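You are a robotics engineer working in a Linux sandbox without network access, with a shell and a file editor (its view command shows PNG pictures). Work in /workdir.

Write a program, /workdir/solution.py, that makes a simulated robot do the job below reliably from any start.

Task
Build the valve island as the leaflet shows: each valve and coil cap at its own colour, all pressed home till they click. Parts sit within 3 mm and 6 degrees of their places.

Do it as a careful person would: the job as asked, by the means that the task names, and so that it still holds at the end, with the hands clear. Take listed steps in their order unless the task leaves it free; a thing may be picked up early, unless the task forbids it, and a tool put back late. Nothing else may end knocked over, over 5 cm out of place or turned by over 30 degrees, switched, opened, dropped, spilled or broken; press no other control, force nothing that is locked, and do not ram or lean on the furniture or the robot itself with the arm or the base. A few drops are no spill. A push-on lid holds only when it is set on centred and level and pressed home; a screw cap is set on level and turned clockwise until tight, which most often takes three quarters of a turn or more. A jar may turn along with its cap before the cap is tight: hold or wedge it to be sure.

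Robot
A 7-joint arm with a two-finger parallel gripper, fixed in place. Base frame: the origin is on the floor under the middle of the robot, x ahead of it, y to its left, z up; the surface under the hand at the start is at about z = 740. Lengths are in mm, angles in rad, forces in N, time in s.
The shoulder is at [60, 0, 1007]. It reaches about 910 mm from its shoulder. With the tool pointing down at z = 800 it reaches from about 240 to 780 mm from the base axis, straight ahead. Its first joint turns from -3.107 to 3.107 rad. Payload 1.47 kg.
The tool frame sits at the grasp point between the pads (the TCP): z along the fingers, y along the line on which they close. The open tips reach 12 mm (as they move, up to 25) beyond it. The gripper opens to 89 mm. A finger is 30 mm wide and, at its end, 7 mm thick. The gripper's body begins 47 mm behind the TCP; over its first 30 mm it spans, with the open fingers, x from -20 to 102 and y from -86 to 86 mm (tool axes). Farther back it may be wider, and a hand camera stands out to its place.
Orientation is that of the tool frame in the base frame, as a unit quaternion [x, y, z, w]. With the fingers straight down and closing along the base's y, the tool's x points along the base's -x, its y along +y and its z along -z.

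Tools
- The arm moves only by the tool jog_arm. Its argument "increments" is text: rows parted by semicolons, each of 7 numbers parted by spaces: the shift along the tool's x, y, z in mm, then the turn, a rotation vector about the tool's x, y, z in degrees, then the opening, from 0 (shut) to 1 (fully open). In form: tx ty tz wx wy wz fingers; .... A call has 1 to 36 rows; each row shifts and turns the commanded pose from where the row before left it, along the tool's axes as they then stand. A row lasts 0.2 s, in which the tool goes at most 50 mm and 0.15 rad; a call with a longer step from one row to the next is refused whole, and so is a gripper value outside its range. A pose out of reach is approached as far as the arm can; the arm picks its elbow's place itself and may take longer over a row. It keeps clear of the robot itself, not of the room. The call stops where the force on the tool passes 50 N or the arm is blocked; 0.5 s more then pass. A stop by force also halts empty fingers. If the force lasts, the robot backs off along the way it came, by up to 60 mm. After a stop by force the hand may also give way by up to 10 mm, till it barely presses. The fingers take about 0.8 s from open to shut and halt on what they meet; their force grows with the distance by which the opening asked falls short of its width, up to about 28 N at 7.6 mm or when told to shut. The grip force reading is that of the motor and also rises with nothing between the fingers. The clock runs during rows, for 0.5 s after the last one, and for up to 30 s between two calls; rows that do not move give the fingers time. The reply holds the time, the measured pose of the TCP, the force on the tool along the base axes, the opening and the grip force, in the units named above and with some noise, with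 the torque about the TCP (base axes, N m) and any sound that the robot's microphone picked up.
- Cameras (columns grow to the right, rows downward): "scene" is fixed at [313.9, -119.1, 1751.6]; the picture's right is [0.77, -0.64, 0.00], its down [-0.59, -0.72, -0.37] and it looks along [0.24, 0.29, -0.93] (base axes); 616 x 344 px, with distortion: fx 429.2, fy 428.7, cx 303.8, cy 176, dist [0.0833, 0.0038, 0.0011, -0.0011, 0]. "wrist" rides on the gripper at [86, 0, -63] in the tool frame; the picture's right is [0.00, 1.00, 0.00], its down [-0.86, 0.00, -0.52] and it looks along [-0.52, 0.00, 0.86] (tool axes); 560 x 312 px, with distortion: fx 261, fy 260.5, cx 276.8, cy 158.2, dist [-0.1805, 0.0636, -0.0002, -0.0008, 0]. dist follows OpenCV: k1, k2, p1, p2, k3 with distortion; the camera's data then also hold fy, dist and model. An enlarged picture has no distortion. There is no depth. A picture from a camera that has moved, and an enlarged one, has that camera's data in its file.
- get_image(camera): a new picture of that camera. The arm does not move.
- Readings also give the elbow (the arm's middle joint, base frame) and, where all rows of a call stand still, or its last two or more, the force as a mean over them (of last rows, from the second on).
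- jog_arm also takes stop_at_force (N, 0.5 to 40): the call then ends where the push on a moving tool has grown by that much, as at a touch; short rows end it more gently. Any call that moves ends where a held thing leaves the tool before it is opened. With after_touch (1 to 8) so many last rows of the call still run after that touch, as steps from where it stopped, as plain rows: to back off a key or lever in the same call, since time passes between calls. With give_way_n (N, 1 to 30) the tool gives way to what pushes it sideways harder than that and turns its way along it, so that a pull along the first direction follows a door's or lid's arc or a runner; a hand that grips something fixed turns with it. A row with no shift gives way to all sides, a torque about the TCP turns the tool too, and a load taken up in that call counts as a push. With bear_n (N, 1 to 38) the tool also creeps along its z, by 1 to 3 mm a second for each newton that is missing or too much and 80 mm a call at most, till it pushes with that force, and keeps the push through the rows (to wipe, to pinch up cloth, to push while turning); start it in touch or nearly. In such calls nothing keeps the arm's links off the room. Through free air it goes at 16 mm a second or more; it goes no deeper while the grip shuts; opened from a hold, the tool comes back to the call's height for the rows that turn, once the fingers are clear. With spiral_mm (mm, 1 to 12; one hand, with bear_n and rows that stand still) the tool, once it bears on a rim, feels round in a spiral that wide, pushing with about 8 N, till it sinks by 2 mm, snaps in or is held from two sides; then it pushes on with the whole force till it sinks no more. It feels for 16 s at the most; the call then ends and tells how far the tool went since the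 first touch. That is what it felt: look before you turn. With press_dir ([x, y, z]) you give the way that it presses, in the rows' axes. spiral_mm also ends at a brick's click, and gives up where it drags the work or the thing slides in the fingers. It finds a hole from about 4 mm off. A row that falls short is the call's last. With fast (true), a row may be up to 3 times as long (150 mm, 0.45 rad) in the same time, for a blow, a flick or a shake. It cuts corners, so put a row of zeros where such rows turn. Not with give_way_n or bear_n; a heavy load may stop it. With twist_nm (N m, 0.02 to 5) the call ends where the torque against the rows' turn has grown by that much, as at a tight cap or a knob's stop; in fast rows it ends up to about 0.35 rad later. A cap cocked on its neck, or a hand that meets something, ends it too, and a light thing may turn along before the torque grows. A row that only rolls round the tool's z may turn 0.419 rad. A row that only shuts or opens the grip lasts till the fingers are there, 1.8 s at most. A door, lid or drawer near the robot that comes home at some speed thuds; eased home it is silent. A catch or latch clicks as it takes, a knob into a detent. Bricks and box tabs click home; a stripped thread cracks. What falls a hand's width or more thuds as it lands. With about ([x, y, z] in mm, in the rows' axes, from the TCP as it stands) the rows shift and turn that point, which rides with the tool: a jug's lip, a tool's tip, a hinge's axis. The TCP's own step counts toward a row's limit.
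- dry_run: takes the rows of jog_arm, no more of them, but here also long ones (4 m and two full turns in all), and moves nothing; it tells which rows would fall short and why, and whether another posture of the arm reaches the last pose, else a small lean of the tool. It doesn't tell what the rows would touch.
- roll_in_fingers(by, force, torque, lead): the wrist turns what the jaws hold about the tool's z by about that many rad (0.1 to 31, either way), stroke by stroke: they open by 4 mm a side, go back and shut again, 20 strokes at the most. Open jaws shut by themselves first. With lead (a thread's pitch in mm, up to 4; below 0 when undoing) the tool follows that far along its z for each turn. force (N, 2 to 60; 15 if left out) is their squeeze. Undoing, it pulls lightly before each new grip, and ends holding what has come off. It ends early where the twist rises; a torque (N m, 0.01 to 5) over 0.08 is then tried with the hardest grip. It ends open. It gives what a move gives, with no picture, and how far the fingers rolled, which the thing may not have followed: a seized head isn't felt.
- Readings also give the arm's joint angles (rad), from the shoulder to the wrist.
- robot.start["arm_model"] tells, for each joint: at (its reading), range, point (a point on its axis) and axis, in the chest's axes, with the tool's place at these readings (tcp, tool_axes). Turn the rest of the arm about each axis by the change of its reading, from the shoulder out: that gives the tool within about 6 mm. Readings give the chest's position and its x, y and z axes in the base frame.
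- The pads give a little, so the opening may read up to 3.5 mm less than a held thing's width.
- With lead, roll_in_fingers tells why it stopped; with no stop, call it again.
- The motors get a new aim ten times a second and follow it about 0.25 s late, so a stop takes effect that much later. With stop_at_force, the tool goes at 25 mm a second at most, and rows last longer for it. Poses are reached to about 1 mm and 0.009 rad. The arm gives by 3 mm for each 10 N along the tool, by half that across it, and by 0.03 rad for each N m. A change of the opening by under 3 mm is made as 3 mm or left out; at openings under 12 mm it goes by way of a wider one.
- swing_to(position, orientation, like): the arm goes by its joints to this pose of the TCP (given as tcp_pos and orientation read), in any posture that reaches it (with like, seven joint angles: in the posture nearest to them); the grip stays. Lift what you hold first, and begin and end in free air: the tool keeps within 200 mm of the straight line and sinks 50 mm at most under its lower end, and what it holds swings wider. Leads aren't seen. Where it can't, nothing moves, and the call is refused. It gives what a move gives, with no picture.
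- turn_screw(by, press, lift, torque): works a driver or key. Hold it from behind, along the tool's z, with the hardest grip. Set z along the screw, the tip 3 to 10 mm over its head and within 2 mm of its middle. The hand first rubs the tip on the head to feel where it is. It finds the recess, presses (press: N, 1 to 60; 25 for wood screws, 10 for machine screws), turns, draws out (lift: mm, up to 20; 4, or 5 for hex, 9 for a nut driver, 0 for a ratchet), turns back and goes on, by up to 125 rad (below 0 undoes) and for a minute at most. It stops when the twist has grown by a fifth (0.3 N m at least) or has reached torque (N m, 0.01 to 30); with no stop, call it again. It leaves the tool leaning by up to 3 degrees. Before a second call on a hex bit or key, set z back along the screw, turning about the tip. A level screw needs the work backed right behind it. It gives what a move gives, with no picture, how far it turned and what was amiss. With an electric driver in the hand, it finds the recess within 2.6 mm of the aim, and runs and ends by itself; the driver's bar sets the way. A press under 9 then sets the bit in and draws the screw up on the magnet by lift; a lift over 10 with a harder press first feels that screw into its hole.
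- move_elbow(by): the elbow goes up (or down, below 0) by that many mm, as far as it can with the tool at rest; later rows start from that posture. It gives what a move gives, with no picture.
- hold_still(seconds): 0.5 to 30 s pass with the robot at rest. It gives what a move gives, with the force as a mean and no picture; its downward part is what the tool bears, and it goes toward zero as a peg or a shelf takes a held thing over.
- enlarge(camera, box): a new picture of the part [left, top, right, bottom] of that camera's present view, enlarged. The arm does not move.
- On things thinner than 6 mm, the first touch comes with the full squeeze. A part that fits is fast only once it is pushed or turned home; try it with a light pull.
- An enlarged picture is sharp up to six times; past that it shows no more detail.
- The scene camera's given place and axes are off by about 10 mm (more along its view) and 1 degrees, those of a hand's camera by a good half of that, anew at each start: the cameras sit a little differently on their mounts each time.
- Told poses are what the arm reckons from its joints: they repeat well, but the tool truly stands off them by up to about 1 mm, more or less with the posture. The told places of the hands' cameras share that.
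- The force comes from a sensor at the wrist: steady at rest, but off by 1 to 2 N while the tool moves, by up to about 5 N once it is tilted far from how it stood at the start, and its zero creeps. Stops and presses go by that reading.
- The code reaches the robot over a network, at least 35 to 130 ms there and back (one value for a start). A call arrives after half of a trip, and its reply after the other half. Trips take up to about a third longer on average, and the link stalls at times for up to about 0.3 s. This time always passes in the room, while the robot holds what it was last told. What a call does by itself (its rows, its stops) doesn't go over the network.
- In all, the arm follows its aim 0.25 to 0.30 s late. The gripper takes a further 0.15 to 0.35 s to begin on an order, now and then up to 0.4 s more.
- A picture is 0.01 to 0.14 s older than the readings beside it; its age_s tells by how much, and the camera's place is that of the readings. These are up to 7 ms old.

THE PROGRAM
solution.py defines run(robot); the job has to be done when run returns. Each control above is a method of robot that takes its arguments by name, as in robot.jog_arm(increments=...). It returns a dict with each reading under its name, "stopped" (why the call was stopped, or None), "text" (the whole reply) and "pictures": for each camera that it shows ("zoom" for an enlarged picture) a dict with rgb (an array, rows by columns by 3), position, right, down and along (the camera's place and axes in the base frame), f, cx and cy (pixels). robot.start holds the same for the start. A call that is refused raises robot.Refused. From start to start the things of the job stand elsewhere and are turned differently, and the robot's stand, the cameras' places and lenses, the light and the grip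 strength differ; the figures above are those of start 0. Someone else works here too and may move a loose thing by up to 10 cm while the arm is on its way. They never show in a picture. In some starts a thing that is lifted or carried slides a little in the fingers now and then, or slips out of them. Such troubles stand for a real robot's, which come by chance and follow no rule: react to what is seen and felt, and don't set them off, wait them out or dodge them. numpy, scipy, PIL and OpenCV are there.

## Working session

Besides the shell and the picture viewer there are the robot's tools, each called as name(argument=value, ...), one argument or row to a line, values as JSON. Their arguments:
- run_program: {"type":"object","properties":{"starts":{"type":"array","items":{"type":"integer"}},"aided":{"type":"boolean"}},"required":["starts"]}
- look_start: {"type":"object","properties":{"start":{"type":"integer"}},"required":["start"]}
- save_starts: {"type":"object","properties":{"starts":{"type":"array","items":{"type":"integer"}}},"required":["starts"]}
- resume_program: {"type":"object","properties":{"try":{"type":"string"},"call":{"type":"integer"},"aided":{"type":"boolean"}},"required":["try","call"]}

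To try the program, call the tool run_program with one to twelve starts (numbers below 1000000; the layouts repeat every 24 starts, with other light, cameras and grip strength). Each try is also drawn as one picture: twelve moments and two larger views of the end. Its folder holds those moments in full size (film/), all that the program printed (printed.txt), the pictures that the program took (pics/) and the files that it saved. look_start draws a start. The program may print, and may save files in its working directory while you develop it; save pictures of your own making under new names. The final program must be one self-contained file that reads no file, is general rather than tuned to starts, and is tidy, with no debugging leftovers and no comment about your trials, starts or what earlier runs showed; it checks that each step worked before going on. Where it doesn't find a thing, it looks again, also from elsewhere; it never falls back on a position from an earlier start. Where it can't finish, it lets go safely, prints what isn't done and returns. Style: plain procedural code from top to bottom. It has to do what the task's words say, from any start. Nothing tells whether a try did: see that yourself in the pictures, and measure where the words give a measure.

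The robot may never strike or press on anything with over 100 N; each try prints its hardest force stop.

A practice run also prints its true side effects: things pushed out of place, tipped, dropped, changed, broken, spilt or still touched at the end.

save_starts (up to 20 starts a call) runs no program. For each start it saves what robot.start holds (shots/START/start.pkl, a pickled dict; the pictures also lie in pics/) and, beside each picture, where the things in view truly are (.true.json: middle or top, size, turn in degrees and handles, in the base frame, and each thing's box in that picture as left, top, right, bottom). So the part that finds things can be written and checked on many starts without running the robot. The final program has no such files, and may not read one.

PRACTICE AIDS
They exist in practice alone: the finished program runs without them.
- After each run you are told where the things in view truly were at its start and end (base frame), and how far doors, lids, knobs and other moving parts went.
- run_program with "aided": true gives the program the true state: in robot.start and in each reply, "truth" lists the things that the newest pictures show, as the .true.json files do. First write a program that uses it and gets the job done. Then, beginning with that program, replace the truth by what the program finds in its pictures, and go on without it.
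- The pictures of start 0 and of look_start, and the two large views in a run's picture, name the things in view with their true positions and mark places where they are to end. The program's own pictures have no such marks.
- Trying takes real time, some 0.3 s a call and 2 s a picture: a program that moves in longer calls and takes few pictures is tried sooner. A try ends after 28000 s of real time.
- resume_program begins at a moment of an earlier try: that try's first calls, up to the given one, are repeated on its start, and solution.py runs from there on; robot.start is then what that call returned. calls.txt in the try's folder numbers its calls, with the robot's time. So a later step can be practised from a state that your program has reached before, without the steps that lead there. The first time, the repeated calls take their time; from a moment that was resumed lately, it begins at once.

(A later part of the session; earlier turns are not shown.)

run_program(
  starts=[246,247,248,249,250,251],
)

```text
start 246: the program ran to its end; ended at 2045 s after 1253 calls; force stops 0; side effects: none; picture: runs/044_start246/film.png
truly, at the start (base frame, mm): solenoid coil middle [423.0, -520.0, 762.0], turned -135.0 degrees; solenoid coil middle [340.0, -589.0, 762.0], turned -132.0 degrees; solenoid coil middle [563.0, -485.0, 753.0], turned -39.0 degrees; solenoid coil middle [416.0, -615.0, 762.0], turned -135.0 degrees; green valve middle [682.0, 18.0, 752.0], turned 147.0 degrees; green coil cap middle [424.0, -431.0, 750.0], turned -16.0 degrees; blue valve middle [600.0, -149.0, 761.0], turned -136.0 degrees; blue coil cap middle [371.0, -506.0, 756.0], turned 166.0 degrees; red valve middle [801.0, -135.0, 752.0], turned 100.0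 degrees; red coil cap middle [318.0, -537.0, 756.0], turned -135.0 degrees; yellow valve middle [639.0, -211.0, 785.0], turned 22.0 degrees; yellow coil cap middle [350.0, -182.0, 747.0], turned 109.0 degrees; bronze silencer middle [471.0, -325.0, 747.0], turned -74.0 degrees; bronze silencer middle [358.0, -674.0, 747.0], turned 115.0 degrees; inlet elbow middle [493.0, -251.0, 749.0], turned 0.0 degrees; valve board middle [681.0, -149.0, 750.0], turned -140.0 degrees
truly, at the end (base frame, mm): solenoid coil middle [496.0, -405.0, 813.0], turned -135.0 degrees; solenoid coil middle [590.0, -311.0, 813.0], turned -135.0 degrees; solenoid coil middle [527.0, -373.0, 813.0], turned -137.0 degrees; solenoid coil middle [558.0, -342.0, 813.0], turned -136.0 degrees; green valve middle [582.0, -304.0, 799.0], turned -135.0 degrees; green coil cap middle [589.0, -311.0, 834.0], turned 23.0 degrees; blue valve middle [551.0, -335.0, 799.0], turned -135.0 degrees; blue coil cap middle [558.0, -342.0, 834.0], turned 143.0 degrees; red valve middle [520.0, -366.0, 799.0], turned -135.0 degrees; red coil cap middle [527.0, -373.0, 834.0], turned 163.0 degrees; yellow valve middle [489.0, -397.0, 799.0], turned -135.0 degrees; yellow coil cap middle [496.0, -404.0, 834.0], turned 139.0 degrees; bronze silencer middle [448.0, -415.0, 780.0], turned 49.0 degrees; bronze silencer middle [472.0, -439.0, 780.0], turned 105.0 degrees; inlet elbow middle [612.0, -267.0, 781.0], turned -140.0 degrees; valve board middle [681.0, -149.0, 750.0], turned -140.0 degrees
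green valve: the hand met something, or lost what it held
blue valve: the hand met something, or lost what it held
blue valve: a swing was stopped: the held thing left the tool; the commanded pose is now the measured one
blue valve: the part has shifted in the fingers
yellow valve: a swing was stopped: the held thing left the tool; the commanded pose is now the measured one
yellow valve: the hand met something, or lost what it held
coil: the hand met something, or lost what it held
The valve island is built.

start 247: the program ran to its end; ended at 2405 s after 1464 calls; force stops 0; side effects: none; picture: runs/044_start247/film.png
truly, at the start (base frame, mm): solenoid coil middle [716.0, 126.0, 753.0], turned 64.0 degrees; solenoid coil middle [619.0, -68.0, 762.0], turned 10.0 degrees; solenoid coil middle [699.0, 24.0, 757.0], turned -106.0 degrees; solenoid coil middle [771.0, -135.0, 753.0], turned 111.0 degrees; green valve middle [418.0, 442.0, 752.0], turned 170.0 degrees; green coil cap middle [550.0, -41.0, 756.0], turned -80.0 degrees; blue valve middle [450.0, 343.0, 753.0], turned -118.0 degrees; blue coil cap middle [576.0, -90.0, 756.0], turned -124.0 degrees; red valve middle [593.0, 518.0, 756.0], turned 90.0 degrees; red coil cap middle [567.0, -139.0, 756.0], turned -80.0 degrees; yellow valve middle [637.0, 359.0, 761.0], turned -109.0 degrees; yellow coil cap middle [522.0, 207.0, 749.0], turned -59.0 degrees; bronze silencer middle [418.0, 264.0, 747.0], turned -7.0 degrees; bronze silencer middle [406.0, 130.0, 747.0], turned -174.0 degrees; inlet elbow middle [659.0, 518.0, 758.0], turned -175.0 degrees; valve board middle [587.0, 423.0, 750.0], turned -90.0 degrees
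truly, at the end (base frame, mm): solenoid coil middle [588.0, 159.0, 813.0], turned -90.0 degrees; solenoid coil middle [587.0, 116.0, 813.0], turned -91.0 degrees; solenoid coil middle [586.0, 204.0, 813.0], turned -89.0 degrees; solenoid coil middle [587.0, 248.0, 813.0], turned -90.0 degrees; green valve middle [577.0, 247.0, 799.0], turned -90.0 degrees; green coil cap middle [587.0, 247.0, 834.0], turned -49.0 degrees; blue valve middle [577.0, 203.0, 799.0], turned -90.0 degrees; blue coil cap middle [587.0, 203.0, 834.0], turned -138.0 degrees; red valve middle [577.0, 159.0, 799.0], turned -90.0 degrees; red coil cap middle [587.0, 159.0, 834.0], turned -39.0 degrees; yellow valve middle [577.0, 115.0, 799.0], turned -90.0 degrees; yellow coil cap middle [587.0, 115.0, 834.0], turned -30.0 degrees; bronze silencer middle [560.0, 73.0, 780.0], turned 150.0 degrees; bronze silencer middle [594.0, 73.0, 780.0], turned -150.0 degrees; inlet elbow middle [572.0, 293.0, 781.0], turned -89.0 degrees; valve board middle [587.0, 423.0, 750.0], turned -90.0 degrees
red valve: the hand met something, or lost what it held
coil: the part has shifted in the fingers
elbow: a swing was stopped: the held thing left the tool; the commanded pose is now the measured one
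elbow: a swing was stopped: the held thing left the tool; the commanded pose is now the measured one
elbow: a swing was stopped: the held thing left the tool; the commanded pose is now the measured one
elbow: a swing was stopped: the held thing left the tool; the commanded pose is now the measured one
The valve island is built.

start 248: the program ran to its end; ended at 1582 s after 958 calls; force stops 0; side effects: none; picture: runs/044_start248/film.png
truly, at the start (base frame, mm): solenoid coil middle [608.0, 65.0, 762.0], turned 90.0 degrees; solenoid coil middle [617.0, 9.0, 762.0], turned -90.0 degrees; solenoid coil middle [652.0, 149.0, 752.0], turned -128.0 degrees; solenoid coil middle [811.0, 57.0, 753.0], turned 27.0 degrees; green valve middle [469.0, 583.0, 762.0], turned 165.0 degrees; green coil cap middle [555.0, 95.0, 756.0], turned -90.0 degrees; blue valve middle [408.0, 524.0, 755.0], turned 165.0 degrees; blue coil cap middle [555.0, 45.0, 756.0], turned -90.0 degrees; red valve middle [585.0, 549.0, 764.0], turned 154.0 degrees; red coil cap middle [629.0, -58.0, 747.0], turned -152.0 degrees; yellow valve middle [571.0, 465.0, 766.0], turned -104.0 degrees; yellow coil cap middle [470.0, 231.0, 747.0], turned 146.0 degrees; bronze silencer middle [421.0, 219.0, 747.0], turned 147.0 degrees; bronze silencer middle [726.0, -65.0, 747.0], turned -106.0 degrees; inlet elbow middle [479.0, 314.0, 758.0], turned -118.0 degrees; coil board middle [587.0, 45.0, 750.0], turned -90.0 degrees
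truly, at the end (base frame, mm): solenoid coil middle [586.0, 303.0, 813.0], turned -90.0 degrees; solenoid coil middle [586.0, 215.0, 813.0], turned -90.0 degrees; solenoid coil middle [586.0, 260.0, 813.0], turned -92.0 degrees; solenoid coil middle [587.0, 348.0, 813.0], turned -90.0 degrees; green valve middle [577.0, 347.0, 799.0], turned -90.0 degrees; green coil cap middle [587.0, 347.0, 834.0], turned -153.0 degrees; blue valve middle [577.0, 303.0, 799.0], turned -90.0 degrees; blue coil cap middle [587.0, 303.0, 834.0], turned -129.0 degrees; red valve middle [577.0, 259.0, 799.0], turned -90.0 degrees; red coil cap middle [587.0, 259.0, 834.0], turned 111.0 degrees; yellow valve middle [577.0, 215.0, 799.0], turned -90.0 degrees; yellow coil cap middle [587.0, 215.0, 834.0], turned 136.0 degrees; bronze silencer middle [560.0, 173.0, 780.0], turned 149.0 degrees; bronze silencer middle [594.0, 173.0, 780.0], turned -150.0 degrees; inlet elbow middle [571.0, 393.0, 781.0], turned -89.0 degrees; coil board middle [587.0, 45.0, 750.0], turned -90.0 degrees
The valve island is built.

start 249: the program ran to its end; ended at 1346 s after 866 calls; force stops 0; side effects: none; picture: runs/044_start249/film.png
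truly, at the start (base frame, mm): solenoid coil middle [617.0, -19.0, 762.0], turned -90.0 degrees; solenoid coil middle [594.0, -94.0, 762.0], turned -99.0 degrees; solenoid coil middle [715.0, 121.0, 753.0], turned 21.0 degrees; solenoid coil middle [708.0, -90.0, 762.0], turned -159.0 degrees; green valve middle [543.0, 521.0, 757.0], turned 89.0 degrees; green coil cap middle [555.0, -5.0, 756.0], turned -90.0 degrees; blue valve middle [418.0, 425.0, 752.0], turned -1.0 degrees; blue coil cap middle [547.0, -81.0, 756.0], turned 179.0 degrees; red valve middle [632.0, 522.0, 754.0], turned 89.0 degrees; red coil cap middle [547.0, -167.0, 747.0], turned 172.0 degrees; yellow valve middle [616.0, 383.0, 787.0], turned -91.0 degrees; yellow coil cap middle [410.0, 158.0, 747.0], turned -160.0 degrees; bronze silencer middle [515.0, 122.0, 747.0], turned -52.0 degrees; bronze silencer middle [448.0, -34.0, 747.0], turned 38.0 degrees; inlet elbow middle [462.0, 330.0, 749.0], turned 94.0 degrees; coil board middle [587.0, -55.0, 750.0], turned -90.0 degrees
truly, at the end (base frame, mm): solenoid coil middle [586.0, 203.0, 813.0], turned -90.0 degrees; solenoid coil middle [588.0, 158.0, 813.0], turned -90.0 degrees; solenoid coil middle [587.0, 115.0, 813.0], turned -90.0 degrees; solenoid coil middle [587.0, 248.0, 813.0], turned -90.0 degrees; green valve middle [577.0, 247.0, 799.0], turned -90.0 degrees; green coil cap middle [587.0, 247.0, 834.0], turned -122.0 degrees; blue valve middle [577.0, 203.0, 799.0], turned -90.0 degrees; blue coil cap middle [587.0, 203.0, 834.0], turned 149.0 degrees; red valve middle [577.0, 159.0, 799.0], turned -90.0 degrees; red coil cap middle [587.0, 159.0, 834.0], turned 110.0 degrees; yellow valve middle [577.0, 115.0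, 799.0], turned -90.0 degrees; yellow coil cap middle [587.0, 115.0, 834.0], turned 177.0 degrees; bronze silencer middle [560.0, 73.0, 780.0], turned -150.0 degrees; bronze silencer middle [594.0, 73.0, 780.0], turned -150.0 degrees; inlet elbow middle [572.0, 293.0, 781.0], turned -90.0 degrees; coil board middle [587.0, -55.0, 750.0], turned -90.0 degrees
The valve island is built.

start 250: the program ran to its end; ended at 1488 s after 895 calls; force stops 0; side effects: none; picture: runs/044_start250/film.png
truly, at the start (base frame, mm): solenoid coil middle [139.0, -639.0, 762.0], turned -120.0 degrees; solenoid coil middle [59.0, -617.0, 762.0], turned 180.0 degrees; solenoid coil middle [259.0, -676.0, 753.0], turned -161.0 degrees; solenoid coil middle [73.0, -665.0, 762.0], turned -37.0 degrees; green valve middle [556.0, -452.0, 760.0], turned 88.0 degrees; green coil cap middle [132.0, -533.0, 756.0], turned 153.0 degrees; blue valve middle [424.0, -489.0, 752.0], turned -84.0 degrees; blue coil cap middle [66.0, -411.0, 747.0], turned -10.0 degrees; red valve middle [549.0, -590.0, 771.0], turned -9.0 degrees; red coil cap middle [-17.0, -627.0, 747.0], turned 121.0 degrees; yellow valve middle [378.0, -646.0, 754.0], turned -90.0 degrees; yellow coil cap middle [145.0, -497.0, 756.0], turned 180.0 degrees; bronze silencer middle [191.0, -699.0, 747.0], turned -75.0 degrees; bronze silencer middle [100.0, -781.0, 747.0], turned -7.0 degrees; inlet elbow middle [502.0, -431.0, 749.0], turned -98.0 degrees
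truly, at the end (base frame, mm): solenoid coil middle [309.0, -587.0, 813.0], turned -180.0 degrees; solenoid coil middle [353.0, -587.0, 813.0], turned -180.0 degrees; solenoid coil middle [397.0, -587.0, 813.0], turned 180.0 degrees; solenoid coil middle [265.0, -587.0, 813.0], turned 180.0 degrees; green valve middle [397.0, -577.0, 799.0], turned -180.0 degrees; green coil cap middle [397.0, -587.0, 834.0], turned -173.0 degrees; blue valve middle [353.0, -577.0, 799.0], turned -180.0 degrees; blue coil cap middle [353.0, -587.0, 834.0], turned -30.0 degrees; red valve middle [309.0, -577.0, 799.0], turned -180.0 degrees; red coil cap middle [309.0, -587.0, 834.0], turned 25.0 degrees; yellow valve middle [265.0, -577.0, 799.0], turned 180.0 degrees; yellow coil cap middle [265.0, -587.0, 834.0], turned -108.0 degrees; bronze silencer middle [223.0, -560.0, 780.0], turned 60.0 degrees; bronze silencer middle [223.0, -594.0, 780.0], turned 120.0 degrees; inlet elbow middle [443.0, -572.0, 781.0], turned -179.0 degrees; coil board middle [95.0, -587.0, 750.0], turned 180.0 degrees
The valve island is built.

start 251: the program ran to its end; ended at 1507 s after 1012 calls; force stops 0; side effects: none; picture: runs/044_start251/film.png
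truly, at the start (base frame, mm): solenoid coil middle [498.0, -492.0, 759.0], turned -10.0 degrees; solenoid coil middle [390.0, -554.0, 762.0], turned -141.0 degrees; solenoid coil middle [475.0, -590.0, 762.0], turned -155.0 degrees; solenoid coil middle [557.0, -648.0, 753.0], turned 93.0 degrees; green valve middle [615.0, -4.0, 758.0], turned 154.0 degrees; green coil cap middle [620.0, -410.0, 747.0], turned 67.0 degrees; blue valve middle [585.0, -96.0, 767.0], turned 165.0 degrees; blue coil cap middle [378.0, -503.0, 756.0], turned 80.0 degrees; red valve middle [810.0, -34.0, 752.0], turned -51.0 degrees; red coil cap middle [341.0, -514.0, 756.0], turned -141.0 degrees; yellow valve middle [741.0, -165.0, 761.0], turned 152.0 degrees; yellow coil cap middle [373.0, -380.0, 756.0], turned 52.0 degrees; bronze silencer middle [257.0, -375.0, 747.0], turned -168.0 degrees; bronze silencer middle [530.0, -225.0, 747.0], turned 154.0 degrees; inlet elbow middle [708.0, 2.0, 749.0], turned 71.0 degrees; coil board middle [400.0, -508.0, 750.0], turned -141.0 degrees
truly, at the end (base frame, mm): solenoid coil middle [562.0, -338.0, 813.0], turned -134.0 degrees; solenoid coil middle [594.0, -307.0, 813.0], turned -135.0 degrees; solenoid coil middle [532.0, -369.0, 813.0], turned -137.0 degrees; solenoid coil middle [625.0, -276.0, 813.0], turned -135.0 degrees; green valve middle [618.0, -269.0, 799.0], turned -135.0 degrees; green coil cap middle [625.0, -276.0, 834.0], turned 19.0 degrees; blue valve middle [587.0, -300.0, 799.0], turned -135.0 degrees; blue coil cap middle [594.0, -307.0, 834.0], turned 75.0 degrees; red valve middle [556.0, -331.0, 799.0], turned -135.0 degrees; red coil cap middle [563.0, -338.0, 834.0], turned -142.0 degrees; yellow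 valve middle [524.0, -362.0, 799.0], turned -135.0 degrees; yellow coil cap middle [532.0, -369.0, 834.0], turned 37.0 degrees; bronze silencer middle [507.0, -404.0, 780.0], turned 105.0 degrees; bronze silencer middle [483.0, -380.0, 780.0], turned 106.0 degrees; inlet elbow middle [647.0, -232.0, 781.0], turned -137.0 degrees; valve board middle [719.0, -105.0, 750.0], turned -115.0 degrees
green valve: the part is not where it was
The valve island is built.
```

View /workdir/runs/044_start247/film.png

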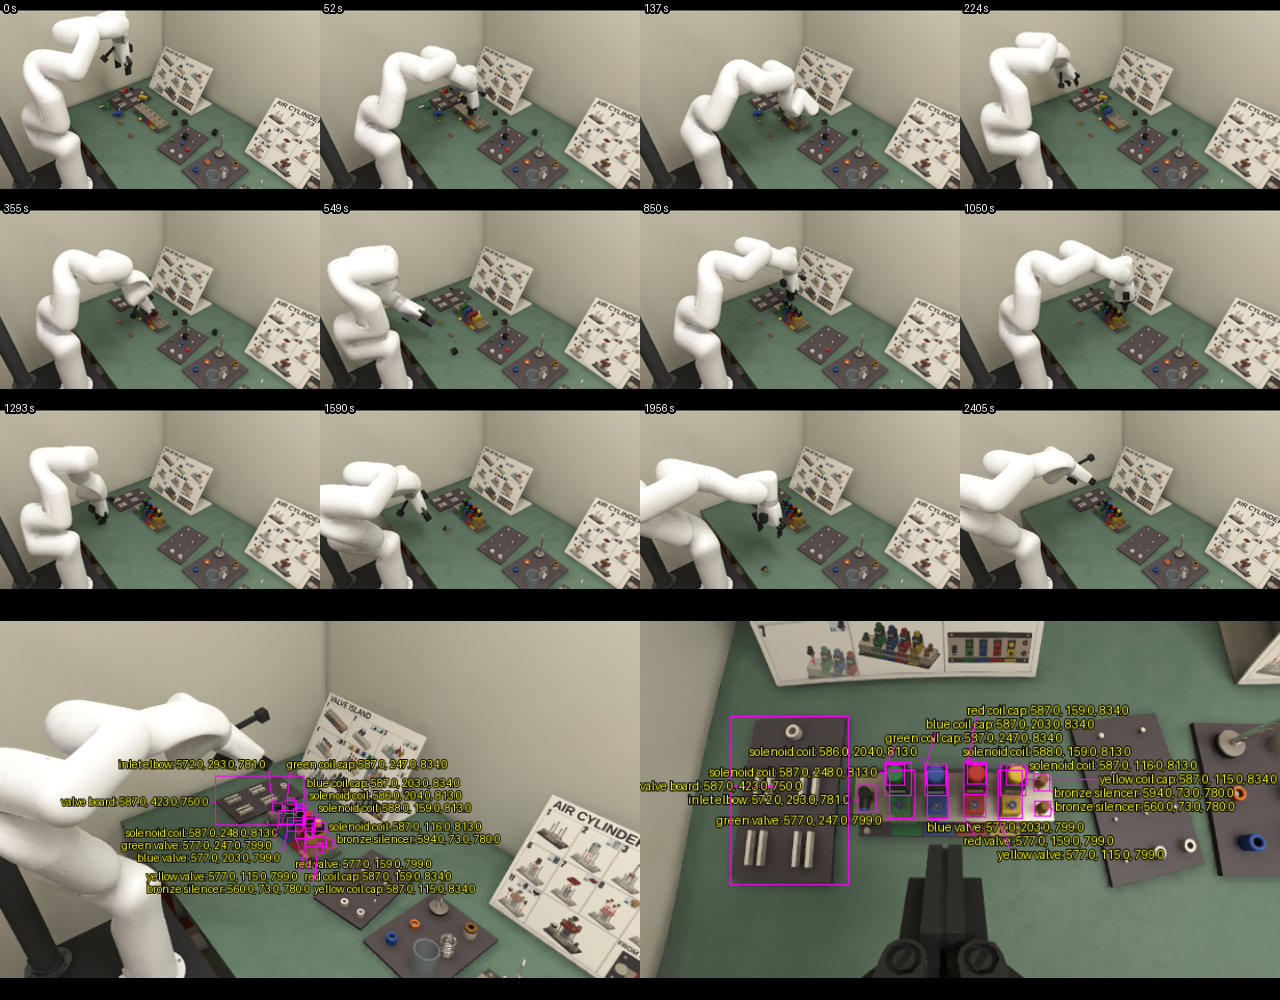

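```bash
cd /workdir; cat src/80_handle.py
```

```text
# ---------------------------------------------------------------- looking at parts

def refresh(job):
    job.room = room_of(job, placed_parts(job))


def survey(job, views, lost=None):
    find_loose_parts(job, views, lost)
    refresh(job)
    DEBUG('survey', job)


def survey_again(job, lost):
    """Finds all loose parts anew, from other places than before; for a lost one it also looks far to the back."""
    set_gap(job, FULL_GAP)
    shift, views = job.random.uniform(-35, 35, 3), []
    for stations in (OVERVIEW, FAR_BACK):
        views += [develop(job, view) for _ in visit(job, stations, shift) for view in quarters(job)]
        survey(job, views, lost)
        if lost.pose is not None:
            break


def views_around(job, part):
    """Close pictures of a part from three sides, as far apart as the arm and the things around allow."""
    point = carry(part.pose, part.kind.form.middle)
    lean, bearing, roll = grid((20, 35, 48), np.arange(0, 360, 30) + job.random.uniform(0, 30), (0, 90, 180, 270)).T
    sights = unit(heading(bearing) * np.tan(np.radians(lean))[:, None] + Z)
    goals = poses_to_look(job, point + 280 * sights, point, bearing + roll)
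    others = room_of(job, placed_parts(job, without=part))
    blocked = intrusion(others, pose(frame_along(sights, X), point), np.arange(18, 280, 4)[:, None] * Z, BARE) > 0
    joints, costs = postures(job, job.room, goals)
    costs += 1.5 * blocked + np.where(intrusion(job.room, goals, outline_points(job), SWING) < 0, 0, np.inf)
    views, apart = [], np.full(len(goals), 0.6)
    for _ in range(8):
        k = np.argmax(2.5 * apart - costs - 0.2 * np.abs(joints - job.joints).max(1))
        if len(views) == 3 or np.isinf(costs[k]):
            break
        costs[k] = np.inf
        with suppress(Stuck):
            travel(job, goals[k], joints[k])
            views.append(develop(job, photograph_of(job, point, part.kind.form.radius + 14)))
            imagine(job, views[-1], placed_parts(job, without=part))
            apart = np.minimum(apart if len(views) > 1 else 1.1, np.linalg.norm(sights - sights[k], axis=1))
    return views


def inspect(job, part):
    """Measures a part's pose from close by; it is None if the part is no longer there."""
    kind, views = part.kind, views_around(job, part)
    if not views:
        raise Stuck("the camera cannot get a look at it")
    fits = [settle(job, kind, part.pose, views), fit_at(job, kind, carry(part.pose, kind.middle), views)]
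    if np.linalg.norm(part.pose[:3, 3] - part.seat[:3, 3]) < 10:
        fits.append(settle(job, kind, part.seat, views))
    best = max(fits, key=lambda fit: fit.score)
    for _ in range(3):
        if best.edges < 0.5:
            best = max(best, settle(job, kind, best.pose, views), key=lambda fit: fit.score)
    DEBUG('inspect', job, part, views, best)
    part.pose = best.pose if convincing(job, part, best) else None
    axis = best.pose[:3, 2]
    lies_on_hexagon = len(kind.twins) == 6 and abs(axis[2] + 0.07) < 0.09
    if part.pose is not None and (kind.round or lies_on_hexagon):
        part.pose = pose(frame_along(axis, np.cross(Z, axis)), part.pose[:3, 3])
    refresh(job)


def glance(job, part, placed, loose):
    """A part's pose as one picture from the hand's place shows it, or None if it doesn't show it there.

    One picture tells little of depth, so the pose stays close to the given one unless the part has clearly moved.
    Then it is fitted with the stiffness given as loose.
    """
    kind, middle = part.kind, carry(placed, part.kind.form.middle)
    view = develop(job, photograph_of(job, middle, kind.form.radius + 6))
    imagine(job, view, placed_parts(job, without=part))
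    stiff = np.diag([8] * 3 + [2e4] * 3)
    near = judge(kind, fit_edges(kind.form, placed, [view], (1.5, 1.2, 1, 0.8), stiff), [view])
    far = judge(kind, fit_edges(kind.form, placed, [view], (7, 5, 4, 3, 2, 1.5, 1.2, 1, 0.8), loose), [view])
    apart = project(view, carry(far.pose, kind.hull)) - project(view, carry(near.pose, kind.hull))
    apart = np.linalg.norm(apart, axis=1).mean() * np.linalg.norm(view.pose[:3, 3] - middle) / view.f
    best = far if apart > 1 and far.edges > near.edges + 0.05 and far.score > near.score else near
    DEBUG('glance', job, part, [view], best, placed, near, far)
    return best.pose if best.colours > 0.4 and best.edges > 0.3 else None


# ---------------------------------------------------------------- taking and leaving parts

def move_gently(job, goal, guard=6):
    if np.abs(goal - job.aim).max() > 0.01 and not glide(job, goal, guard):
        raise Stuck("the hand met something, or lost what it held")


def come_over(job, tool, height):
    """Brings the hand to a height over a tool pose."""
    way = way_out(job, tool, outline_points(job))
    if way is None:
        raise Stuck("the pose is out of reach")
    travel(job, way.entry, way.joints)
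    move_gently(job, way.above)
    move_gently(job, shifted(tool, height * Z))


def rise(job):
    way = way_out(job, job.aim, outline_points(job))
    for goal in (way.above, way.entry) if way else (shifted(job.aim, 90 * Z),):
        move_gently(job, goal, guard=25)


def height_over(job, tool):
    return job.tool[2, 3] - tool[2, 3]


def grip(job, part, move):
    """Brings the fingers round a part and shuts them."""
    set_gap(job, move.opening)
    job.attempt = move.start @ move.grip
    come_over(job, job.attempt, 22)
    seen = glance(job, part, part.pose, np.diag([1] * 3 + [1e3] * 3))
    shift = None if seen is None else carry(seen, part.kind.middle) - carry(part.pose, part.kind.middle)
    if shift is None or np.linalg.norm(shift) > 4:
        raise Stuck("the part is not where it was")
    tool = shifted(job.attempt, shift * [1, 1, 0])
    move_gently(job, shifted(tool, 20 * Z))
    if not (glide(job, shifted(tool, 6 * Z), guard=4, row=3) and glide(job, tool, guard=3, row=1.5)):
        DEBUG('touched at', height_over(job, tool))
        if height_over(job, tool) > 2.5:
            raise Stuck("the fingers met something")
        glide(job, shifted(job.aim, 0.7 * Z))
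    slack = step_between(tool, job.tool) * [1, 0, 1, 0, 1, 0]
    set_gap(job, 0)
    DEBUG('grip', job, part, move, slack)
    if not move.width - 4 < job.gap < (move.opening - 3 if move.target is None else move.width + 2.8):
        set_gap(job, move.opening)
        raise Stuck("the fingers did not close on the part as they should")
    job.held, job.in_hand, job.release_gap = part, inverse(nudged(move.grip, slack)), move.opening
    job.taken_from, part.pose = part.pose, None
    refresh(job)


def look_in_hand(job):
    """Measures how the part sits in the fingers; it can only have slid along the pads."""
    axis = job.in_hand[1, :3]
    along, eye = np.outer(axis, axis), np.eye(3)
    stiffness = block_diag(0.3 * eye + 50 * along, 100 * eye + 2e4 * (eye - along))
    seen = glance(job, job.held, job.tool @ job.in_hand, stiffness)
    if seen is None:
        raise Stuck("the part has shifted in the fingers")
    job.in_hand = inverse(job.tool) @ seen


def carry_over(job, target, height):
    """Brings the held part to a height over a pose, and gives the tool pose that puts it there."""
    job.attempt = target @ inverse(job.in_hand)
    come_over(job, job.attempt, height + 12)
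    look_in_hand(job)
    kind, tool = job.held.kind, target @ inverse(job.in_hand)
    width = np.array([job.gap + 2])
    job.release_gap = min(FULL_GAP, np.ceil(openings_for(kind, target, tool[None], width)[0] / 2) * 2)
    hand = hand_shape(width[0] // 3 * 3, job.release_gap)
    if intrusion(job.room, tool[None], hand.points, BARE)[0] > 2:
        raise Stuck("the part has slid too far in the fingers")
    move_gently(job, shifted(tool, height * Z))
    return tool


def let_go(job):
    """Opens the fingers and rises."""
    part = job.held
    set_gap(job, job.release_gap)
    part.pose, job.held = job.tool @ job.in_hand, None
    refresh(job)
    rise(job)


def set_down(job, target):
    tool = carry_over(job, target, 5)
    glide(job, shifted(tool, -7 * Z), guard=2.5, row=1)
    DEBUG('set down at', height_over(job, tool))
    let_go(job)


def lower_and_leave(job):
    """Lowers the held part till it touches something, and lets go."""
    glide(job, shifted(job.aim, (job.manifold[2, 3] - MANIFOLD_HEIGHT + 8 - job.aim[2, 3]) * Z), guard=3, row=4)
    job.release_gap = min(FULL_GAP, job.gap + 25)
    let_go(job)


def set_aside(job):
    """Sets the held part down on a free spot of the table, however it sits in the fingers."""
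    spot = free_spot(job, job.room)[:3, 3]
    goals = pose(frame_along(-Z, heading(np.arange(0, 360, 45))), spot + Z * tip_reach(job.gap))
    job.attempt = goals[(postures(job, job.room, goals)[1] + failure_costs(job, goals)).argmin()]
    come_over(job, job.attempt, 70)
    lower_and_leave(job)


def put_back(job):
    come_over(job, job.taken_from @ inverse(job.in_hand), 30)
    glide(job, shifted(job.aim, -32 * Z), guard=3, row=2)
    let_go(job)


def top_of(placed, kind):
    corners = carry(placed, kind.form.corners)
    return corners[corners[:, 2] > corners[:, 2].max() - 1.5].mean(0)


def draw_out(job, part):
    """Draws a part that the fingers cannot get round into the open, with the shut fingertips on its top."""
    def merit(shift):
        way = shifted(part.pose, np.linspace(0.3, 1, 8)[:, None] * shift + 2 * Z)
        if intrusion(others, way, part.kind.bulk, BARE).max() > 0:
            return -np.inf
        return -min(9, grip_options(job, others, part.kind, way[-1]).cost.min()) - np.linalg.norm(way[-1, :2, 3]) / 50

    others = room_of(job, placed_parts(job, without=part))
    shift = max(50 * heading(np.arange(0, 360, 30)), key=merit)
    if np.isinf(merit(shift)):
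        raise Stuck("it is hemmed in on all sides")
    lean, bearing, roll = grid((0, 20, 35, 50, 62), range(0, 360, 15), (0, 90, 180, 270)).T
    turns = turn(Z, bearing) @ turn(Y, 180 - lean) @ turn(Z, roll)
    tips = carry(pose(turns), grid((-15, 0, 15), (-7, 0, 7), [tip_reach(0)]))
    lowest = tips[..., 2:] < tips[..., 2:].min(1, keepdims=True) + 0.1
    goals = pose(turns, top_of(part.pose, part.kind) - (tips * lowest).sum(1) / lowest.sum(1))
    costs = lean / 50 + failure_costs(job, goals)
    for poses in (goals, shifted(goals, shift)):
        costs += postures(job, others, poses)[1] + crowding(others, poses, 0, 0)
    for k in np.argsort(costs)[:min(20, np.isfinite(costs).sum())]:
        if way_out(job, goals[k], outline(0)):
            set_gap(job, 0)
            job.attempt = goals[k]
            come_over(job, job.attempt, 6)
            glide(job, shifted(job.aim, -10 * Z), guard=2, row=1)
            glide(job, shifted(job.aim, shift - 1.5 * Z), guard=9, row=3)
            DEBUG('drawn', shift, lean[k], job.force)
            part.pose = shifted(part.pose, shift / 2)
            return rise(job)
    raise Stuck("the fingers cannot get at it")


# ---------------------------------------------------------------- seating parts

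def push(job, limit, floor):
    """Presses straight down by small steps, till a click, a force or a height of the tool is reached.

    A loaded arm bends outward, so each step draws inward, gives way to any force from the side and turns the tool back.
    """
    upright, inward, clicked = job.tool[:3, :3], -unit(job.tool[:3, 3] * [1, 1, 0]), job.pressed.clicked
    for _ in range(20):
        force = job.force - job.idle_force
        if job.pressed.clicked != clicked or force[2] > limit or job.tool[2, 3] < floor:
            break
        depth = min(3.5, 0.7 * (limit - force[2]) + 0.8)
        step = np.clip(force * [0.16, 0.16, 0], -1, 1) + depth * (0.25 * inward - Z)
        glide(job, pose(upright @ job.tool[:3, :3].T @ job.aim[:3, :3], job.aim[:3, 3] + step))
        DEBUG('push', job, upright, floor)


def ease(job):
    """Takes the load off the arm."""
    glide(job, job.tool)


def feel_for_hole(job):
    jog(job, np.zeros((3, 6)), bear_n=10, spiral_mm=4, press_dir=(-job.tool[2, :3]).round(4).tolist())
    job.aim = job.tool


def insert(job, target):
    """Lowers the held part into its seat and presses it there.

    One that can spin in its hole is pressed too lightly for a click, since it cannot be turned right after that.
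    """
    part, kind = job.held, job.held.kind
    tool = carry_over(job, target, kind.lead + 3)
    job.pressed, job.idle_force, floor = part, job.force, tool[2, 3] - 2.5
    most = 4 if kind.spins else 38 if kind.latches else 12
    for _ in range(3):
        glide(job, shifted(tool, -2 * Z), guard=3.5, row=2)
        DEBUG('lowered', job, tool)
        if kind.latches:
            push(job, min(most, 18), floor)
        before = height_over(job, tool)
        if part.clicked or before < (kind.lead - 3 if kind.latches else 3):
            break
        ease(job)
        feel_for_hole(job)
        DEBUG('felt', job, tool)
        if kind.latches or height_over(job, tool) > before - 2:
            break
        tool = shifted(job.tool, -height_over(job, tool) * Z)
    entered = height_over(job, tool) < kind.lead - 2.5
    if entered and not part.clicked:
        push(job, most, floor)
    DEBUG('pressed', job, tool)
    ease(job)
    if not (entered or part.clicked):
        raise Stuck("the part did not go into its seat")
    let_go(job)


def withstands_pull(job):
    """Whether the held part stays where it is under a light pull."""
    idle = job.force[2]
    for _ in range(5):
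        glide(job, shifted(job.aim, Z))
        if idle - job.force[2] > 3.2:
            ease(job)
            return True
    return False


def grip_in_seat(job, part):
    """Grips a part that is in its seat, and tells how far off it sits."""
    move, off = plan_lift(job, part), misfit(part)
    if move is None:
        raise Stuck("there is no room to grip it")
    grip(job, part, move)
    return off


def turn_in_seat(job, part):
    """Turns a part about its upright axis till it stands as in the leaflet."""
    axis, back = part.pose[:3, 3], turn(Z, -grip_in_seat(job, part).turn)
    glide(job, pose(back, axis - back @ axis) @ job.aim)
    DEBUG('turned', 0, job.force, job.reply['torque'])
    let_go(job)


def straighten(job, part):
    """Sets a part upright that is cocked in its seat, and presses it on."""
    above = grip_in_seat(job, part).above
    tool = part.seat @ inverse(job.in_hand)
    job.pressed, job.idle_force = part, job.force
    glide(job, shifted(tool, (above + 0.5) * Z))
    DEBUG('straightened', job.force, job.reply['torque'], step_between(job.aim, job.tool))
    push(job, 38, tool[2, 3] - 2.5)
    ease(job)
    let_go(job)


def press_home(job, part):
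    """Presses on a part's top with the shut fingertips."""
    corners = part.kind.form.corners
    top = corners[corners[:, 2] > corners[:, 2].max() - 0.2].mean(0)
    goals = pose(frame_along(-Z, heading(np.arange(0, 360, 30))), carry(part.pose, top) + Z * tip_reach(0))
    others = room_of(job, placed_parts(job, without=part))
    costs = postures(job, others, goals)[1] + crowding(others, goals, 0, 0)
    if np.isinf(costs.min()):
        raise Stuck("there is no room to press")
    set_gap(job, 0)
    come_over(job, goals[costs.argmin()], 6)
    job.pressed, job.idle_force = part, job.force
    glide(job, shifted(job.aim, -9 * Z), guard=3, row=1.5)
    push(job, 25 if part.clicked else 42, carry(part.seat, top)[2] + tip_reach(0) - 4)
    ease(job)
    DEBUG('top press', job, goals[costs.argmin()])
    rise(job)


def misfit(part):
    """How far a part is from its seat: aside and above in mm, its tilt and its turn in degrees."""
    kind, offset = part.kind, inverse(part.seat) @ part.pose
    shift, pitch = carry(offset, kind.middle) - kind.middle, 360 / len(kind.twins)
    angle = 0 if kind.round else (bearing_of(offset[:3, 0]) + pitch / 2) % pitch - pitch / 2
    return Bag(aside=np.hypot(*shift[:2]), above=shift[2], tilt=np.degrees(np.arccos(min(offset[2, 2], 1))), turn=angle)


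def sits_well(part):
    off = misfit(part)
    return np.hypot(off.aside, off.above) < 3 and max(off.tilt, abs(off.turn)) < 6
```

```bash
cd /workdir; cat src/70_plan.py src/40_move.py; cat build.sh
```

```text
# ---------------------------------------------------------------- ways to grip a part

def make_grips(kind, closing_axes):
    """Tool poses in a part's frame at which both pads lie well on it, with the cost of an unsure hold."""
    step, found = kind.form.radius / 9, []
    for axis in closing_axes:
        plane = frame_along(axis, X if axis[2] else Z)
        cells = grid(range(-70, 71), range(-70, 71), [0]) @ plane.T
        enter, leave = np.swapaxes([ray_span(body, cells, axis) for body in kind.solids if not body.springy], 0, 1)
        low, high = np.where(enter < leave, enter, np.inf).min(0), np.where(enter < leave, leave, -np.inf).max(0)
        cells, low, high = cells[low < high], low[low < high], high[low < high]
        for angle in range(0, 360 // len(kind.twins) if axis[2] else 360, 15):
            forward = turn(axis, angle) @ plane[:, 0]
            rotation = frame_along(forward, np.cross(axis, forward))
            x, _, z = (cells @ rotation).T
            sides = np.arange(-20, 21) * step + kind.middle @ rotation[:, 0]
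            tips = np.arange(z.min() + 3, min(z.min() + 62, z.max() + 6), step)
            side, tip = grid(sides[(sides > x.min() - 12) & (sides < x.max() + 12)], tips).T
            inset = np.minimum(15 - np.abs(x - side[:, None]), tip[:, None] - z)
            top, bottom = np.where(inset > -1.5, high, -99).max(1), np.where(inset > -1.5, low, 99).min(1)
            sag = np.maximum(top[:, None] - high, low - bottom[:, None])
            under = (sag < 1.5) & (inset > 0.5) & (tip[:, None] - z < 36)
            patch = under & (sag < 0.6)
            k = np.flatnonzero((patch.sum(1) >= 10) & (under.sum(1) >= 25) & (top - bottom > 11) & (top - bottom < 60))
            shares, width = patch[k] / patch[k].sum(1, keepdims=True), (top - bottom)[k]
            centre, bite = shares @ cells, (under * inset)[k].sum(1) / under[k].sum(1)
            spread = np.sqrt(shares @ (cells ** 2).sum(1) - (centre ** 2).sum(1))
            lever = np.linalg.norm(np.cross(centre - kind.middle, axis), axis=1)
            hold = 4 / spread + (kind.form.radius * lever / spread) ** 2 / 7000 + 0.6 * np.maximum(0, 4.5 - bite)
            press = 0.3 * np.linalg.norm(centre[:, :2], axis=1) / spread
            places = np.c_[side[k], (top + bottom)[k] / 2, tip[k] - tip_reach(width)] @ rotation.T
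            found.append((pose(rotation, places), width, np.full(len(k), len(found)), hold, press))
    tool, width, family, hold_cost, press_cost = map(np.concatenate, zip(*found))
    return Bag(tool=tool, width=width, family=family, hold_cost=hold_cost, press_cost=press_cost)


def openings_for(kind, placed, tools, widths):
    """How far the fingers have to be open to pass a part on their way straight down to these tool poses."""
    points = np.concatenate([kind.form.corners[::2], kind.rough.faces.at[::2]])
    points = (carry(placed, points) - np.array([0, 5, 11, 19, 30])[:, None, None] * Z).reshape(-1, 3)
    needed = np.zeros(len(tools))
    for batch, (x, y, z) in in_batches(inverse(tools), points):
        between = (np.abs(x) < 16.5) & (z < tip_reach(widths[batch])[:, None] + 1.5)
        needed[batch] = 2 * (np.abs(y) * between).max(1)
    return np.maximum(widths, needed) + 7


def crowding(room, tools, shut, opened):
    """The cost of bringing the hand this close to the things around it (inf: it would touch them)."""
    hand, costs = hand_shape(shut, opened), np.full(len(tools), np.inf)
    k = np.flatnonzero(intrusion(room, tools, hand.points[::9], hand.levels[::9]) < 0)
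    k = k[intrusion(room, tools[k], hand.points, hand.levels) < 0]
    costs[k] = 0.15 * np.clip(intrusion(room, tools[k], hand.points[hand.levels == TIGHT], ROOMY), 0, 8)
    return costs


def failure_costs(job, tools):
    """The cost of tool poses for being like those at which something went wrong."""
    return sum(2 * np.exp(-(((tools - failed)[:, :3] * [3, 3, 3, 0.06]) ** 2).sum((1, 2))) for failed in job.failures)


def grip_options(job, room, kind, placed, askew=np.eye(3)):
    """For each grip on a part at a pose: its cost (inf: impossible), the part's best twin pose and the opening.

    With askew, the grips are laid out as if the part stood turned by so much.
    """
    grips, middle = kind.grips, carry(placed, kind.middle)
    twins = pose(askew, middle - askew @ middle) @ placed @ kind.twins
    tools = (twins[:, None] @ grips.tool).reshape(-1, 4, 4)
    widths, families = np.tile(grips.width, len(twins)), (grips.family + 1000 * np.arange(len(twins))[:, None]).ravel()
    lean = np.degrees(np.arccos(-tools[:, 2, 2].clip(-1, 1)))
    roll = np.degrees(np.arcsin(np.abs(tools[:, 2, 1]).clip(0, 1)))
    costs, openings = np.full(len(tools), np.inf), np.zeros(len(tools))
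    k = np.flatnonzero((lean < 64) & (roll < 45))
    k = k[intrusion(room, tools[k], grid((-14, 14), (0,), (20,)), BARE) < 30]
    openings[k] = np.ceil(openings_for(kind, placed, tools[k], widths[k]) / 2) * 2
    k = k[openings[k] < FULL_GAP]
    gaps = np.c_[widths[k] // 3 * 3, openings[k]]
    for gap in np.unique(gaps, axis=0):
        same = k[(gaps == gap).all(1)]
        costs[same] = crowding(room, tools[same], *gap) + (lean[same] / 55) ** 2 + (roll[same] / 25) ** 2
    costs += failure_costs(job, tools)
    k = np.argsort(costs)[:np.isfinite(costs).sum()]
    _, first, family = np.unique(families[k], return_index=True, return_inverse=True)
    if len(k):
        low_and_high = np.concatenate([tools[k[first]], shifted(tools[k[first]], 90 * Z)])
        costs[k] += postures(job, room, low_and_high)[1].reshape(2, -1).max(0)[family]
    costs = costs.reshape(len(twins), -1)
    best = costs.argmin(0)
    return Bag(cost=costs.min(0), pose=twins[best], opening=openings.reshape(costs.shape)[best, np.arange(len(best))])


# ---------------------------------------------------------------- planning the way to the seat

def free_spot(job, room):
    """A pose on the table in front of the manifold, far from all things."""
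    free = ndimage.distance_transform_edt(room.layers[BARE][::4, ::4] < 1 - MANIFOLD_HEIGHT) * 4
    x, y = np.indices(free.shape) * 4 + MAP_CORNER[:, None, None]
    merit = np.where(y > -230, np.minimum(free, 110) - 0.1 * np.hypot(x, y + 170), -np.inf)
    return job.manifold @ pose(place=(x.flat[merit.argmax()], y.flat[merit.argmax()], -MANIFOLD_HEIGHT))


def lying_on(spot, kind, down, drop):
    """A part's pose over a spot, with a direction of its own pointing down."""
    rotation = frame_along(-down, np.eye(3)[np.abs(down).argmin()]).T
    return spot @ pose(rotation, -rotation @ kind.middle * [1, 1, 0] + Z * (drop + (kind.hull @ unit(down)).max()))


def stopovers(job, room, part):
    """The ways to set a part down on the table, with the options for letting go and for taking it up again."""
    kind, stops = part.kind, []
    for spot in free_spot(job, room) @ pose(turn(Z, np.arange(0, 360, 90))):
        for down, risk, releases in kind.rests:
            lying = lying_on(spot, kind, down, 0)
            take = grip_options(job, room, kind, lying)
            risk += 3 * sum(np.abs(earlier - lying)[:3, :3].max() < 0.1 for earlier in part.stops)
            stops.append(Bag(put=take, take=take, risk=risk, lying=lying))
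            for tilted in releases:
                put = grip_options(job, room, kind, lying_on(spot, kind, tilted, 2.5))
                stops.append(Bag(put=put, take=take, risk=risk + 0.7, lying=lying))
    return stops


def cheapest(job, part, take, ways):
    """The best transfer that the arm can carry out. A way is a cost for each grip, with the options for letting go."""
    kind, grips = part.kind, part.kind.grips
    totals = take.cost + np.array([costs for costs, _ in ways])
    for _ in range(30):
        way, k = np.unravel_index(totals.argmin(), totals.shape)
        if np.isinf(totals[way, k]):
            break
        start, put = part.pose if kind.rocks else take.pose[k], ways[way][1]
        tool, target = inverse(start) @ take.pose[k] @ grips.tool[k], put and put.pose[k]
        points = outline(take.opening[k], kind, inverse(tool))
        if all(way_out(job, shifted(end @ tool, -2 * Z), points) for end in (start, target) if end is not None):
            return Bag(cost=totals[way, k], start=start, opening=take.opening[k], grip=tool, width=grips.width[k],
                       target=target, way=way)
        totals[way, grips.family == grips.family[k]] = np.inf
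    return None


def plan_lift(job, part):
    """The best grip just to get hold of a part, if need be askew to its faces: it turns as the fingers shut."""
    kind, room = part.kind, room_of(job, placed_parts(job, without=part))
    for degrees in ([0], [10] * 6, [20] * 6):
        turns = turn(np.array([X, -X, Y, -Y, Z, -Z])[:len(degrees)], np.array(degrees))
        moves = [cheapest(job, part, grip_options(job, room, kind, part.pose, askew), [(kind.grips.hold_cost, None)])
                 for askew in turns]
        if any(moves):
            return min(filter(None, moves), key=lambda move: move.cost)
    return None


def levelling(part):
    """A part that rocks lies a little askew on its side. It is gripped as if it were turned level by so much."""
    across = part.pose[:3, 1]
    slope = np.degrees(np.arcsin(across[2].clip(-1, 1)))
    return turn(np.cross(Z, across), slope) if part.kind.rocks and abs(slope) < 11 else np.eye(3)


def plan_move(job, part, to_seat=True):
    """The next transfer on a part's cheapest way to its seat: straight there, or to the table for another grip.

    A stopover that the part has had before counts as risky, so that it is not set down the same way for ever.
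    """
    kind, grips = part.kind, part.kind.grips
    room = room_of(job, placed_parts(job, without=part))
    take, seat = grip_options(job, room, kind, part.pose, levelling(part)), grip_options(job, room, kind, part.seat)
    finish = seat.cost + grips.press_cost + grips.hold_cost
    ways = [(finish if to_seat else finish + np.inf, seat)]
    if np.isfinite(take.cost.min()) and (take.cost + ways[0][0]).min() > finish.min() + 4.5:
        stops, onward = stopovers(job, room, part), finish
        for _ in range(4):
            via = [stop.put.cost + grips.hold_cost + 2 + stop.risk + (stop.take.cost + onward).min() for stop in stops]
            onward = np.min([finish, *via], axis=0)
        ways += [(costs, stop.put) for costs, stop in zip(via, stops)]
    move = cheapest(job, part, take, ways)
    if move and move.way:
        part.stops.append(stops[move.way - 1].lying)
    return move or plan_lift(job, part)


# ---------------------------------------------------------------- moving

def listen(job, reply):
    """A click, however late it comes, is that of the part last pressed."""
    if job.pressed and ("snap" in reply["text"] or "click" in reply["text"]):
        job.pressed.clicked = True
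    return reply


def note(job, reply):
    """Takes in the readings of a reply."""
    job.tool = pose(Rotation.from_quat(reply["orientation"]).as_matrix(), reply["tcp_pos"])
    job.joints = np.array(reply["joint angles"])
    job.gap, job.force = reply["finger_gap"], np.array(reply["contact_force"])
    DEBUG('reply', job, reply)
    return listen(job, reply)


def jog(job, steps, **options):
    rows = [[*step[:3], *np.degrees(step[3:]), job.opening] for step in steps]
    text = ";".join(" ".join(f"{value:.4f}" for value in row) for row in rows)
    return note(job, job.robot.jog_arm(increments=text, **options))


def set_gap(job, gap):
    job.opening = float(np.clip(gap / FULL_GAP, 0, 1))
    jog(job, np.zeros((1, 6)))


def glide(job, goal, guard=None, row=30.0):
    """Straight on from the commanded pose to goal. False if a touch of guard newtons ended it early."""
    start, whole = job.aim, step_between(job.aim, goal)
    length = np.linalg.norm(whole[:3])
    count = int(np.clip(max(length / row, np.linalg.norm(whole[3:]) / 0.1) + 1, 1, 36))
    way = [nudged(start, whole * share) for share in np.linspace(0, 1, count + 1)]
    options = {"stop_at_force": guard} if guard else {}
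    stopped = jog(job, [step_between(a, b) for a, b in zip(way, way[1:])], **options)["stopped"]
    share = step_between(start, job.tool)[:3] @ whole[:3] / max(length, 1) ** 2 if stopped else 1
    job.aim = nudged(start, whole * share)
    return not stopped


def postures(job, room, goals):
    """For each tool pose the best posture that keeps off the room, and its cost (inf: there is none)."""
    joints, costs = np.zeros((len(goals), 7)), np.full(len(goals), np.inf)
    bearing = np.arctan2(goals[:, 1, 3], goals[:, 0, 3])
    for swivel in (0, 0.7, -0.7):
        open_ = np.flatnonzero(np.isinf(costs))
        if len(open_):
            seeds = np.tile([0, 0.3, swivel, 1.6, 0, 1.2, 0], (len(open_), 1))
            seeds[:, 0] = bearing[open_] - 0.7 * swivel
            seeds[:, 6] = bearing[open_] - np.arctan2(goals[open_, 0, 1], -goals[open_, 1, 1])
            joints[open_], good = solve_joints(job.arm, goals[open_], seeds, swivel)
            if room is not None:
                good &= arm_intrusion(job, room, joints[open_]) < 0
            costs[open_[good]] = 0.5 * abs(swivel) + 0.02 * (joints[open_[good]][:, [4, 6]] ** 2).sum(1)
    return joints, costs


def outline(gap, kind=None, in_hand=None):
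    """Points on the hand and on a part that it holds, in the tool's frame."""
    points = hand_shape(*[round(gap / 4) * 4] * 2).points
    return points if kind is None else np.concatenate([points, carry(in_hand, kind.rough.faces.at)])


def outline_points(job):
    return outline(job.gap, job.held and job.held.kind, job.in_hand)


def way_is_free(job, start, end):
    """Whether a swing keeps off the room; if it begins too near, it must lead away."""
    joints = np.linspace(start, end, int(np.abs(end - start).max() / 0.025) + 2)
    hand = intrusion(job.room, arm_frames(job.arm, joints)[2], outline_points(job), SWING)
    lifts = np.array([hand, arm_intrusion(job, job.room, joints)])
    return (lifts < np.maximum(np.minimum.accumulate(lifts, axis=1), 0) + 3).all() and lifts[:, -1].max() < 3


def follow(job, poses):
    """Jogs slowly through tool poses, in place of a swing that the arm has refused."""
    for goal in poses:
        if not glide(job, goal, guard=15) or np.linalg.norm(job.tool[:3, 3] - goal[:3, 3]) > 8:
            raise Stuck("the arm cannot get there")


def swing(job, joints, goal=None):
    """Along the straight way in joint space to a posture; in halves where the way is long or strays far."""
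    way = arm_frames(job.arm, np.linspace(job.joints, joints, 15))[2]
    places, goal = way[:, :3, 3], way[-1] if goal is None else goal
    stray = np.linalg.norm(places - np.linspace(places[0], places[-1], 15), axis=1).max()
    sag = min(places[0, 2], places[-1, 2]) - places[:, 2].min()
    if stray > 130 or sag > 30 or np.abs(joints - job.joints).max() > 2.8:
        swing(job, (job.joints + joints) / 2)
        way = arm_frames(job.arm, np.linspace(job.joints, joints, 15))[2]
    try:
        reply = job.robot.swing_to(position=goal[:3, 3].tolist(), like=joints.tolist(),
                                   orientation=Rotation.from_matrix(goal[:3, :3]).as_quat().tolist())
    except job.robot.Refused as refusal:
        DEBUG('refused', job.joints, joints)
        if job.held is None:
            raise Stuck(f"a swing was refused: {refusal}")
        return follow(job, [*way[2:-1:2], goal])
    job.aim = goal
    if note(job, reply)["stopped"]:
        job.aim = job.tool
        raise Stuck(f"a swing was stopped: {reply['stopped']}")


def travel(job, goal, joints):
    """Through free air to a tool pose and its posture, by the lowest way that keeps off the room."""
    def detours(tool, posture):
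        inward = -unit(tool[:3, 3] * [1, 1, 0]) * max(0, np.linalg.norm(tool[:2, 3]) - 450)
        poses = shifted(tool, np.array([50 * Z, 110 * Z, 60 * Z + inward / 2, 180 * Z + inward]))
        found, good = solve_joints(job.arm, poses, posture, margin=0.4)
        return [(0, [])] + [(k + 1, [found[k]]) for k in np.flatnonzero(good)]

    high_up = pose(frame_along(-Z, heading(np.arange(0, 360, 90))), carry(job.manifold, [0, -170, 220]))
    middles = [(0, [])] + [(5, [posture]) for posture in postures(job, None, high_up)[0]]
    firsts, lasts = detours(job.tool, job.joints), detours(goal, joints)
    ways = [(a + b + c, [job.joints, *first, *middle, *last, joints])
            for a, first in firsts for b, middle in middles for c, last in lasts]
    is_free = cache(lambda start, end: way_is_free(job, np.array(start), np.array(end)))
    for _, way in sorted(ways, key=lambda entry: entry[0]):
        if all(is_free(tuple(a), tuple(b)) for a, b in zip(way, way[1:])):
            for posture in way[1:-1]:
                swing(job, posture)
            return swing(job, joints, goal)
    DEBUG('no way', job.joints.round(2).tolist(), joints.round(2).tolist())
    raise Stuck("no free way leads there")


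def way_out(job, tool, points):
    """How the hand gets from a low pose into free air: straight up, then off a wall if need be.

    Gives these two poses and the posture at the last one, or None if the arm cannot do it.
    """
    inward = unit((carry(job.manifold, [0, -200, 0]) - tool[:3, 3]) * [1, 1, 0])
    low, cost = postures(job, job.room, tool[None])
    for away in (0, 15, 30, 60) if np.isfinite(cost[0]) else ():
        poses = shifted(tool, away * inward + np.arange(0, 200, 5)[:, None] * Z)
        for entry in poses[intrusion(job.room, poses, points, SWING) < -2][:9:4]:
            above = shifted(entry, -away * inward)
            joints, good = solve_joints(job.arm, np.array([above, entry]), low[0], margin=0.4)
            if good.all() and arm_intrusion(job, job.room, joints[1:])[0] < 0:
                return Bag(above=above, entry=entry, joints=joints[1])
    return None
#!/bin/bash
# build.sh [try call [experiment file]]
cd /workdir; cat src/[0-9]*.py dev_main.py $3 > solution.py; [ -n "$1" ] && echo "RESUME = ('$1', $2)" >> solution.py; python3 -c "import ast;ast.parse(open('solution.py').read())"; wc -l solution.py
```

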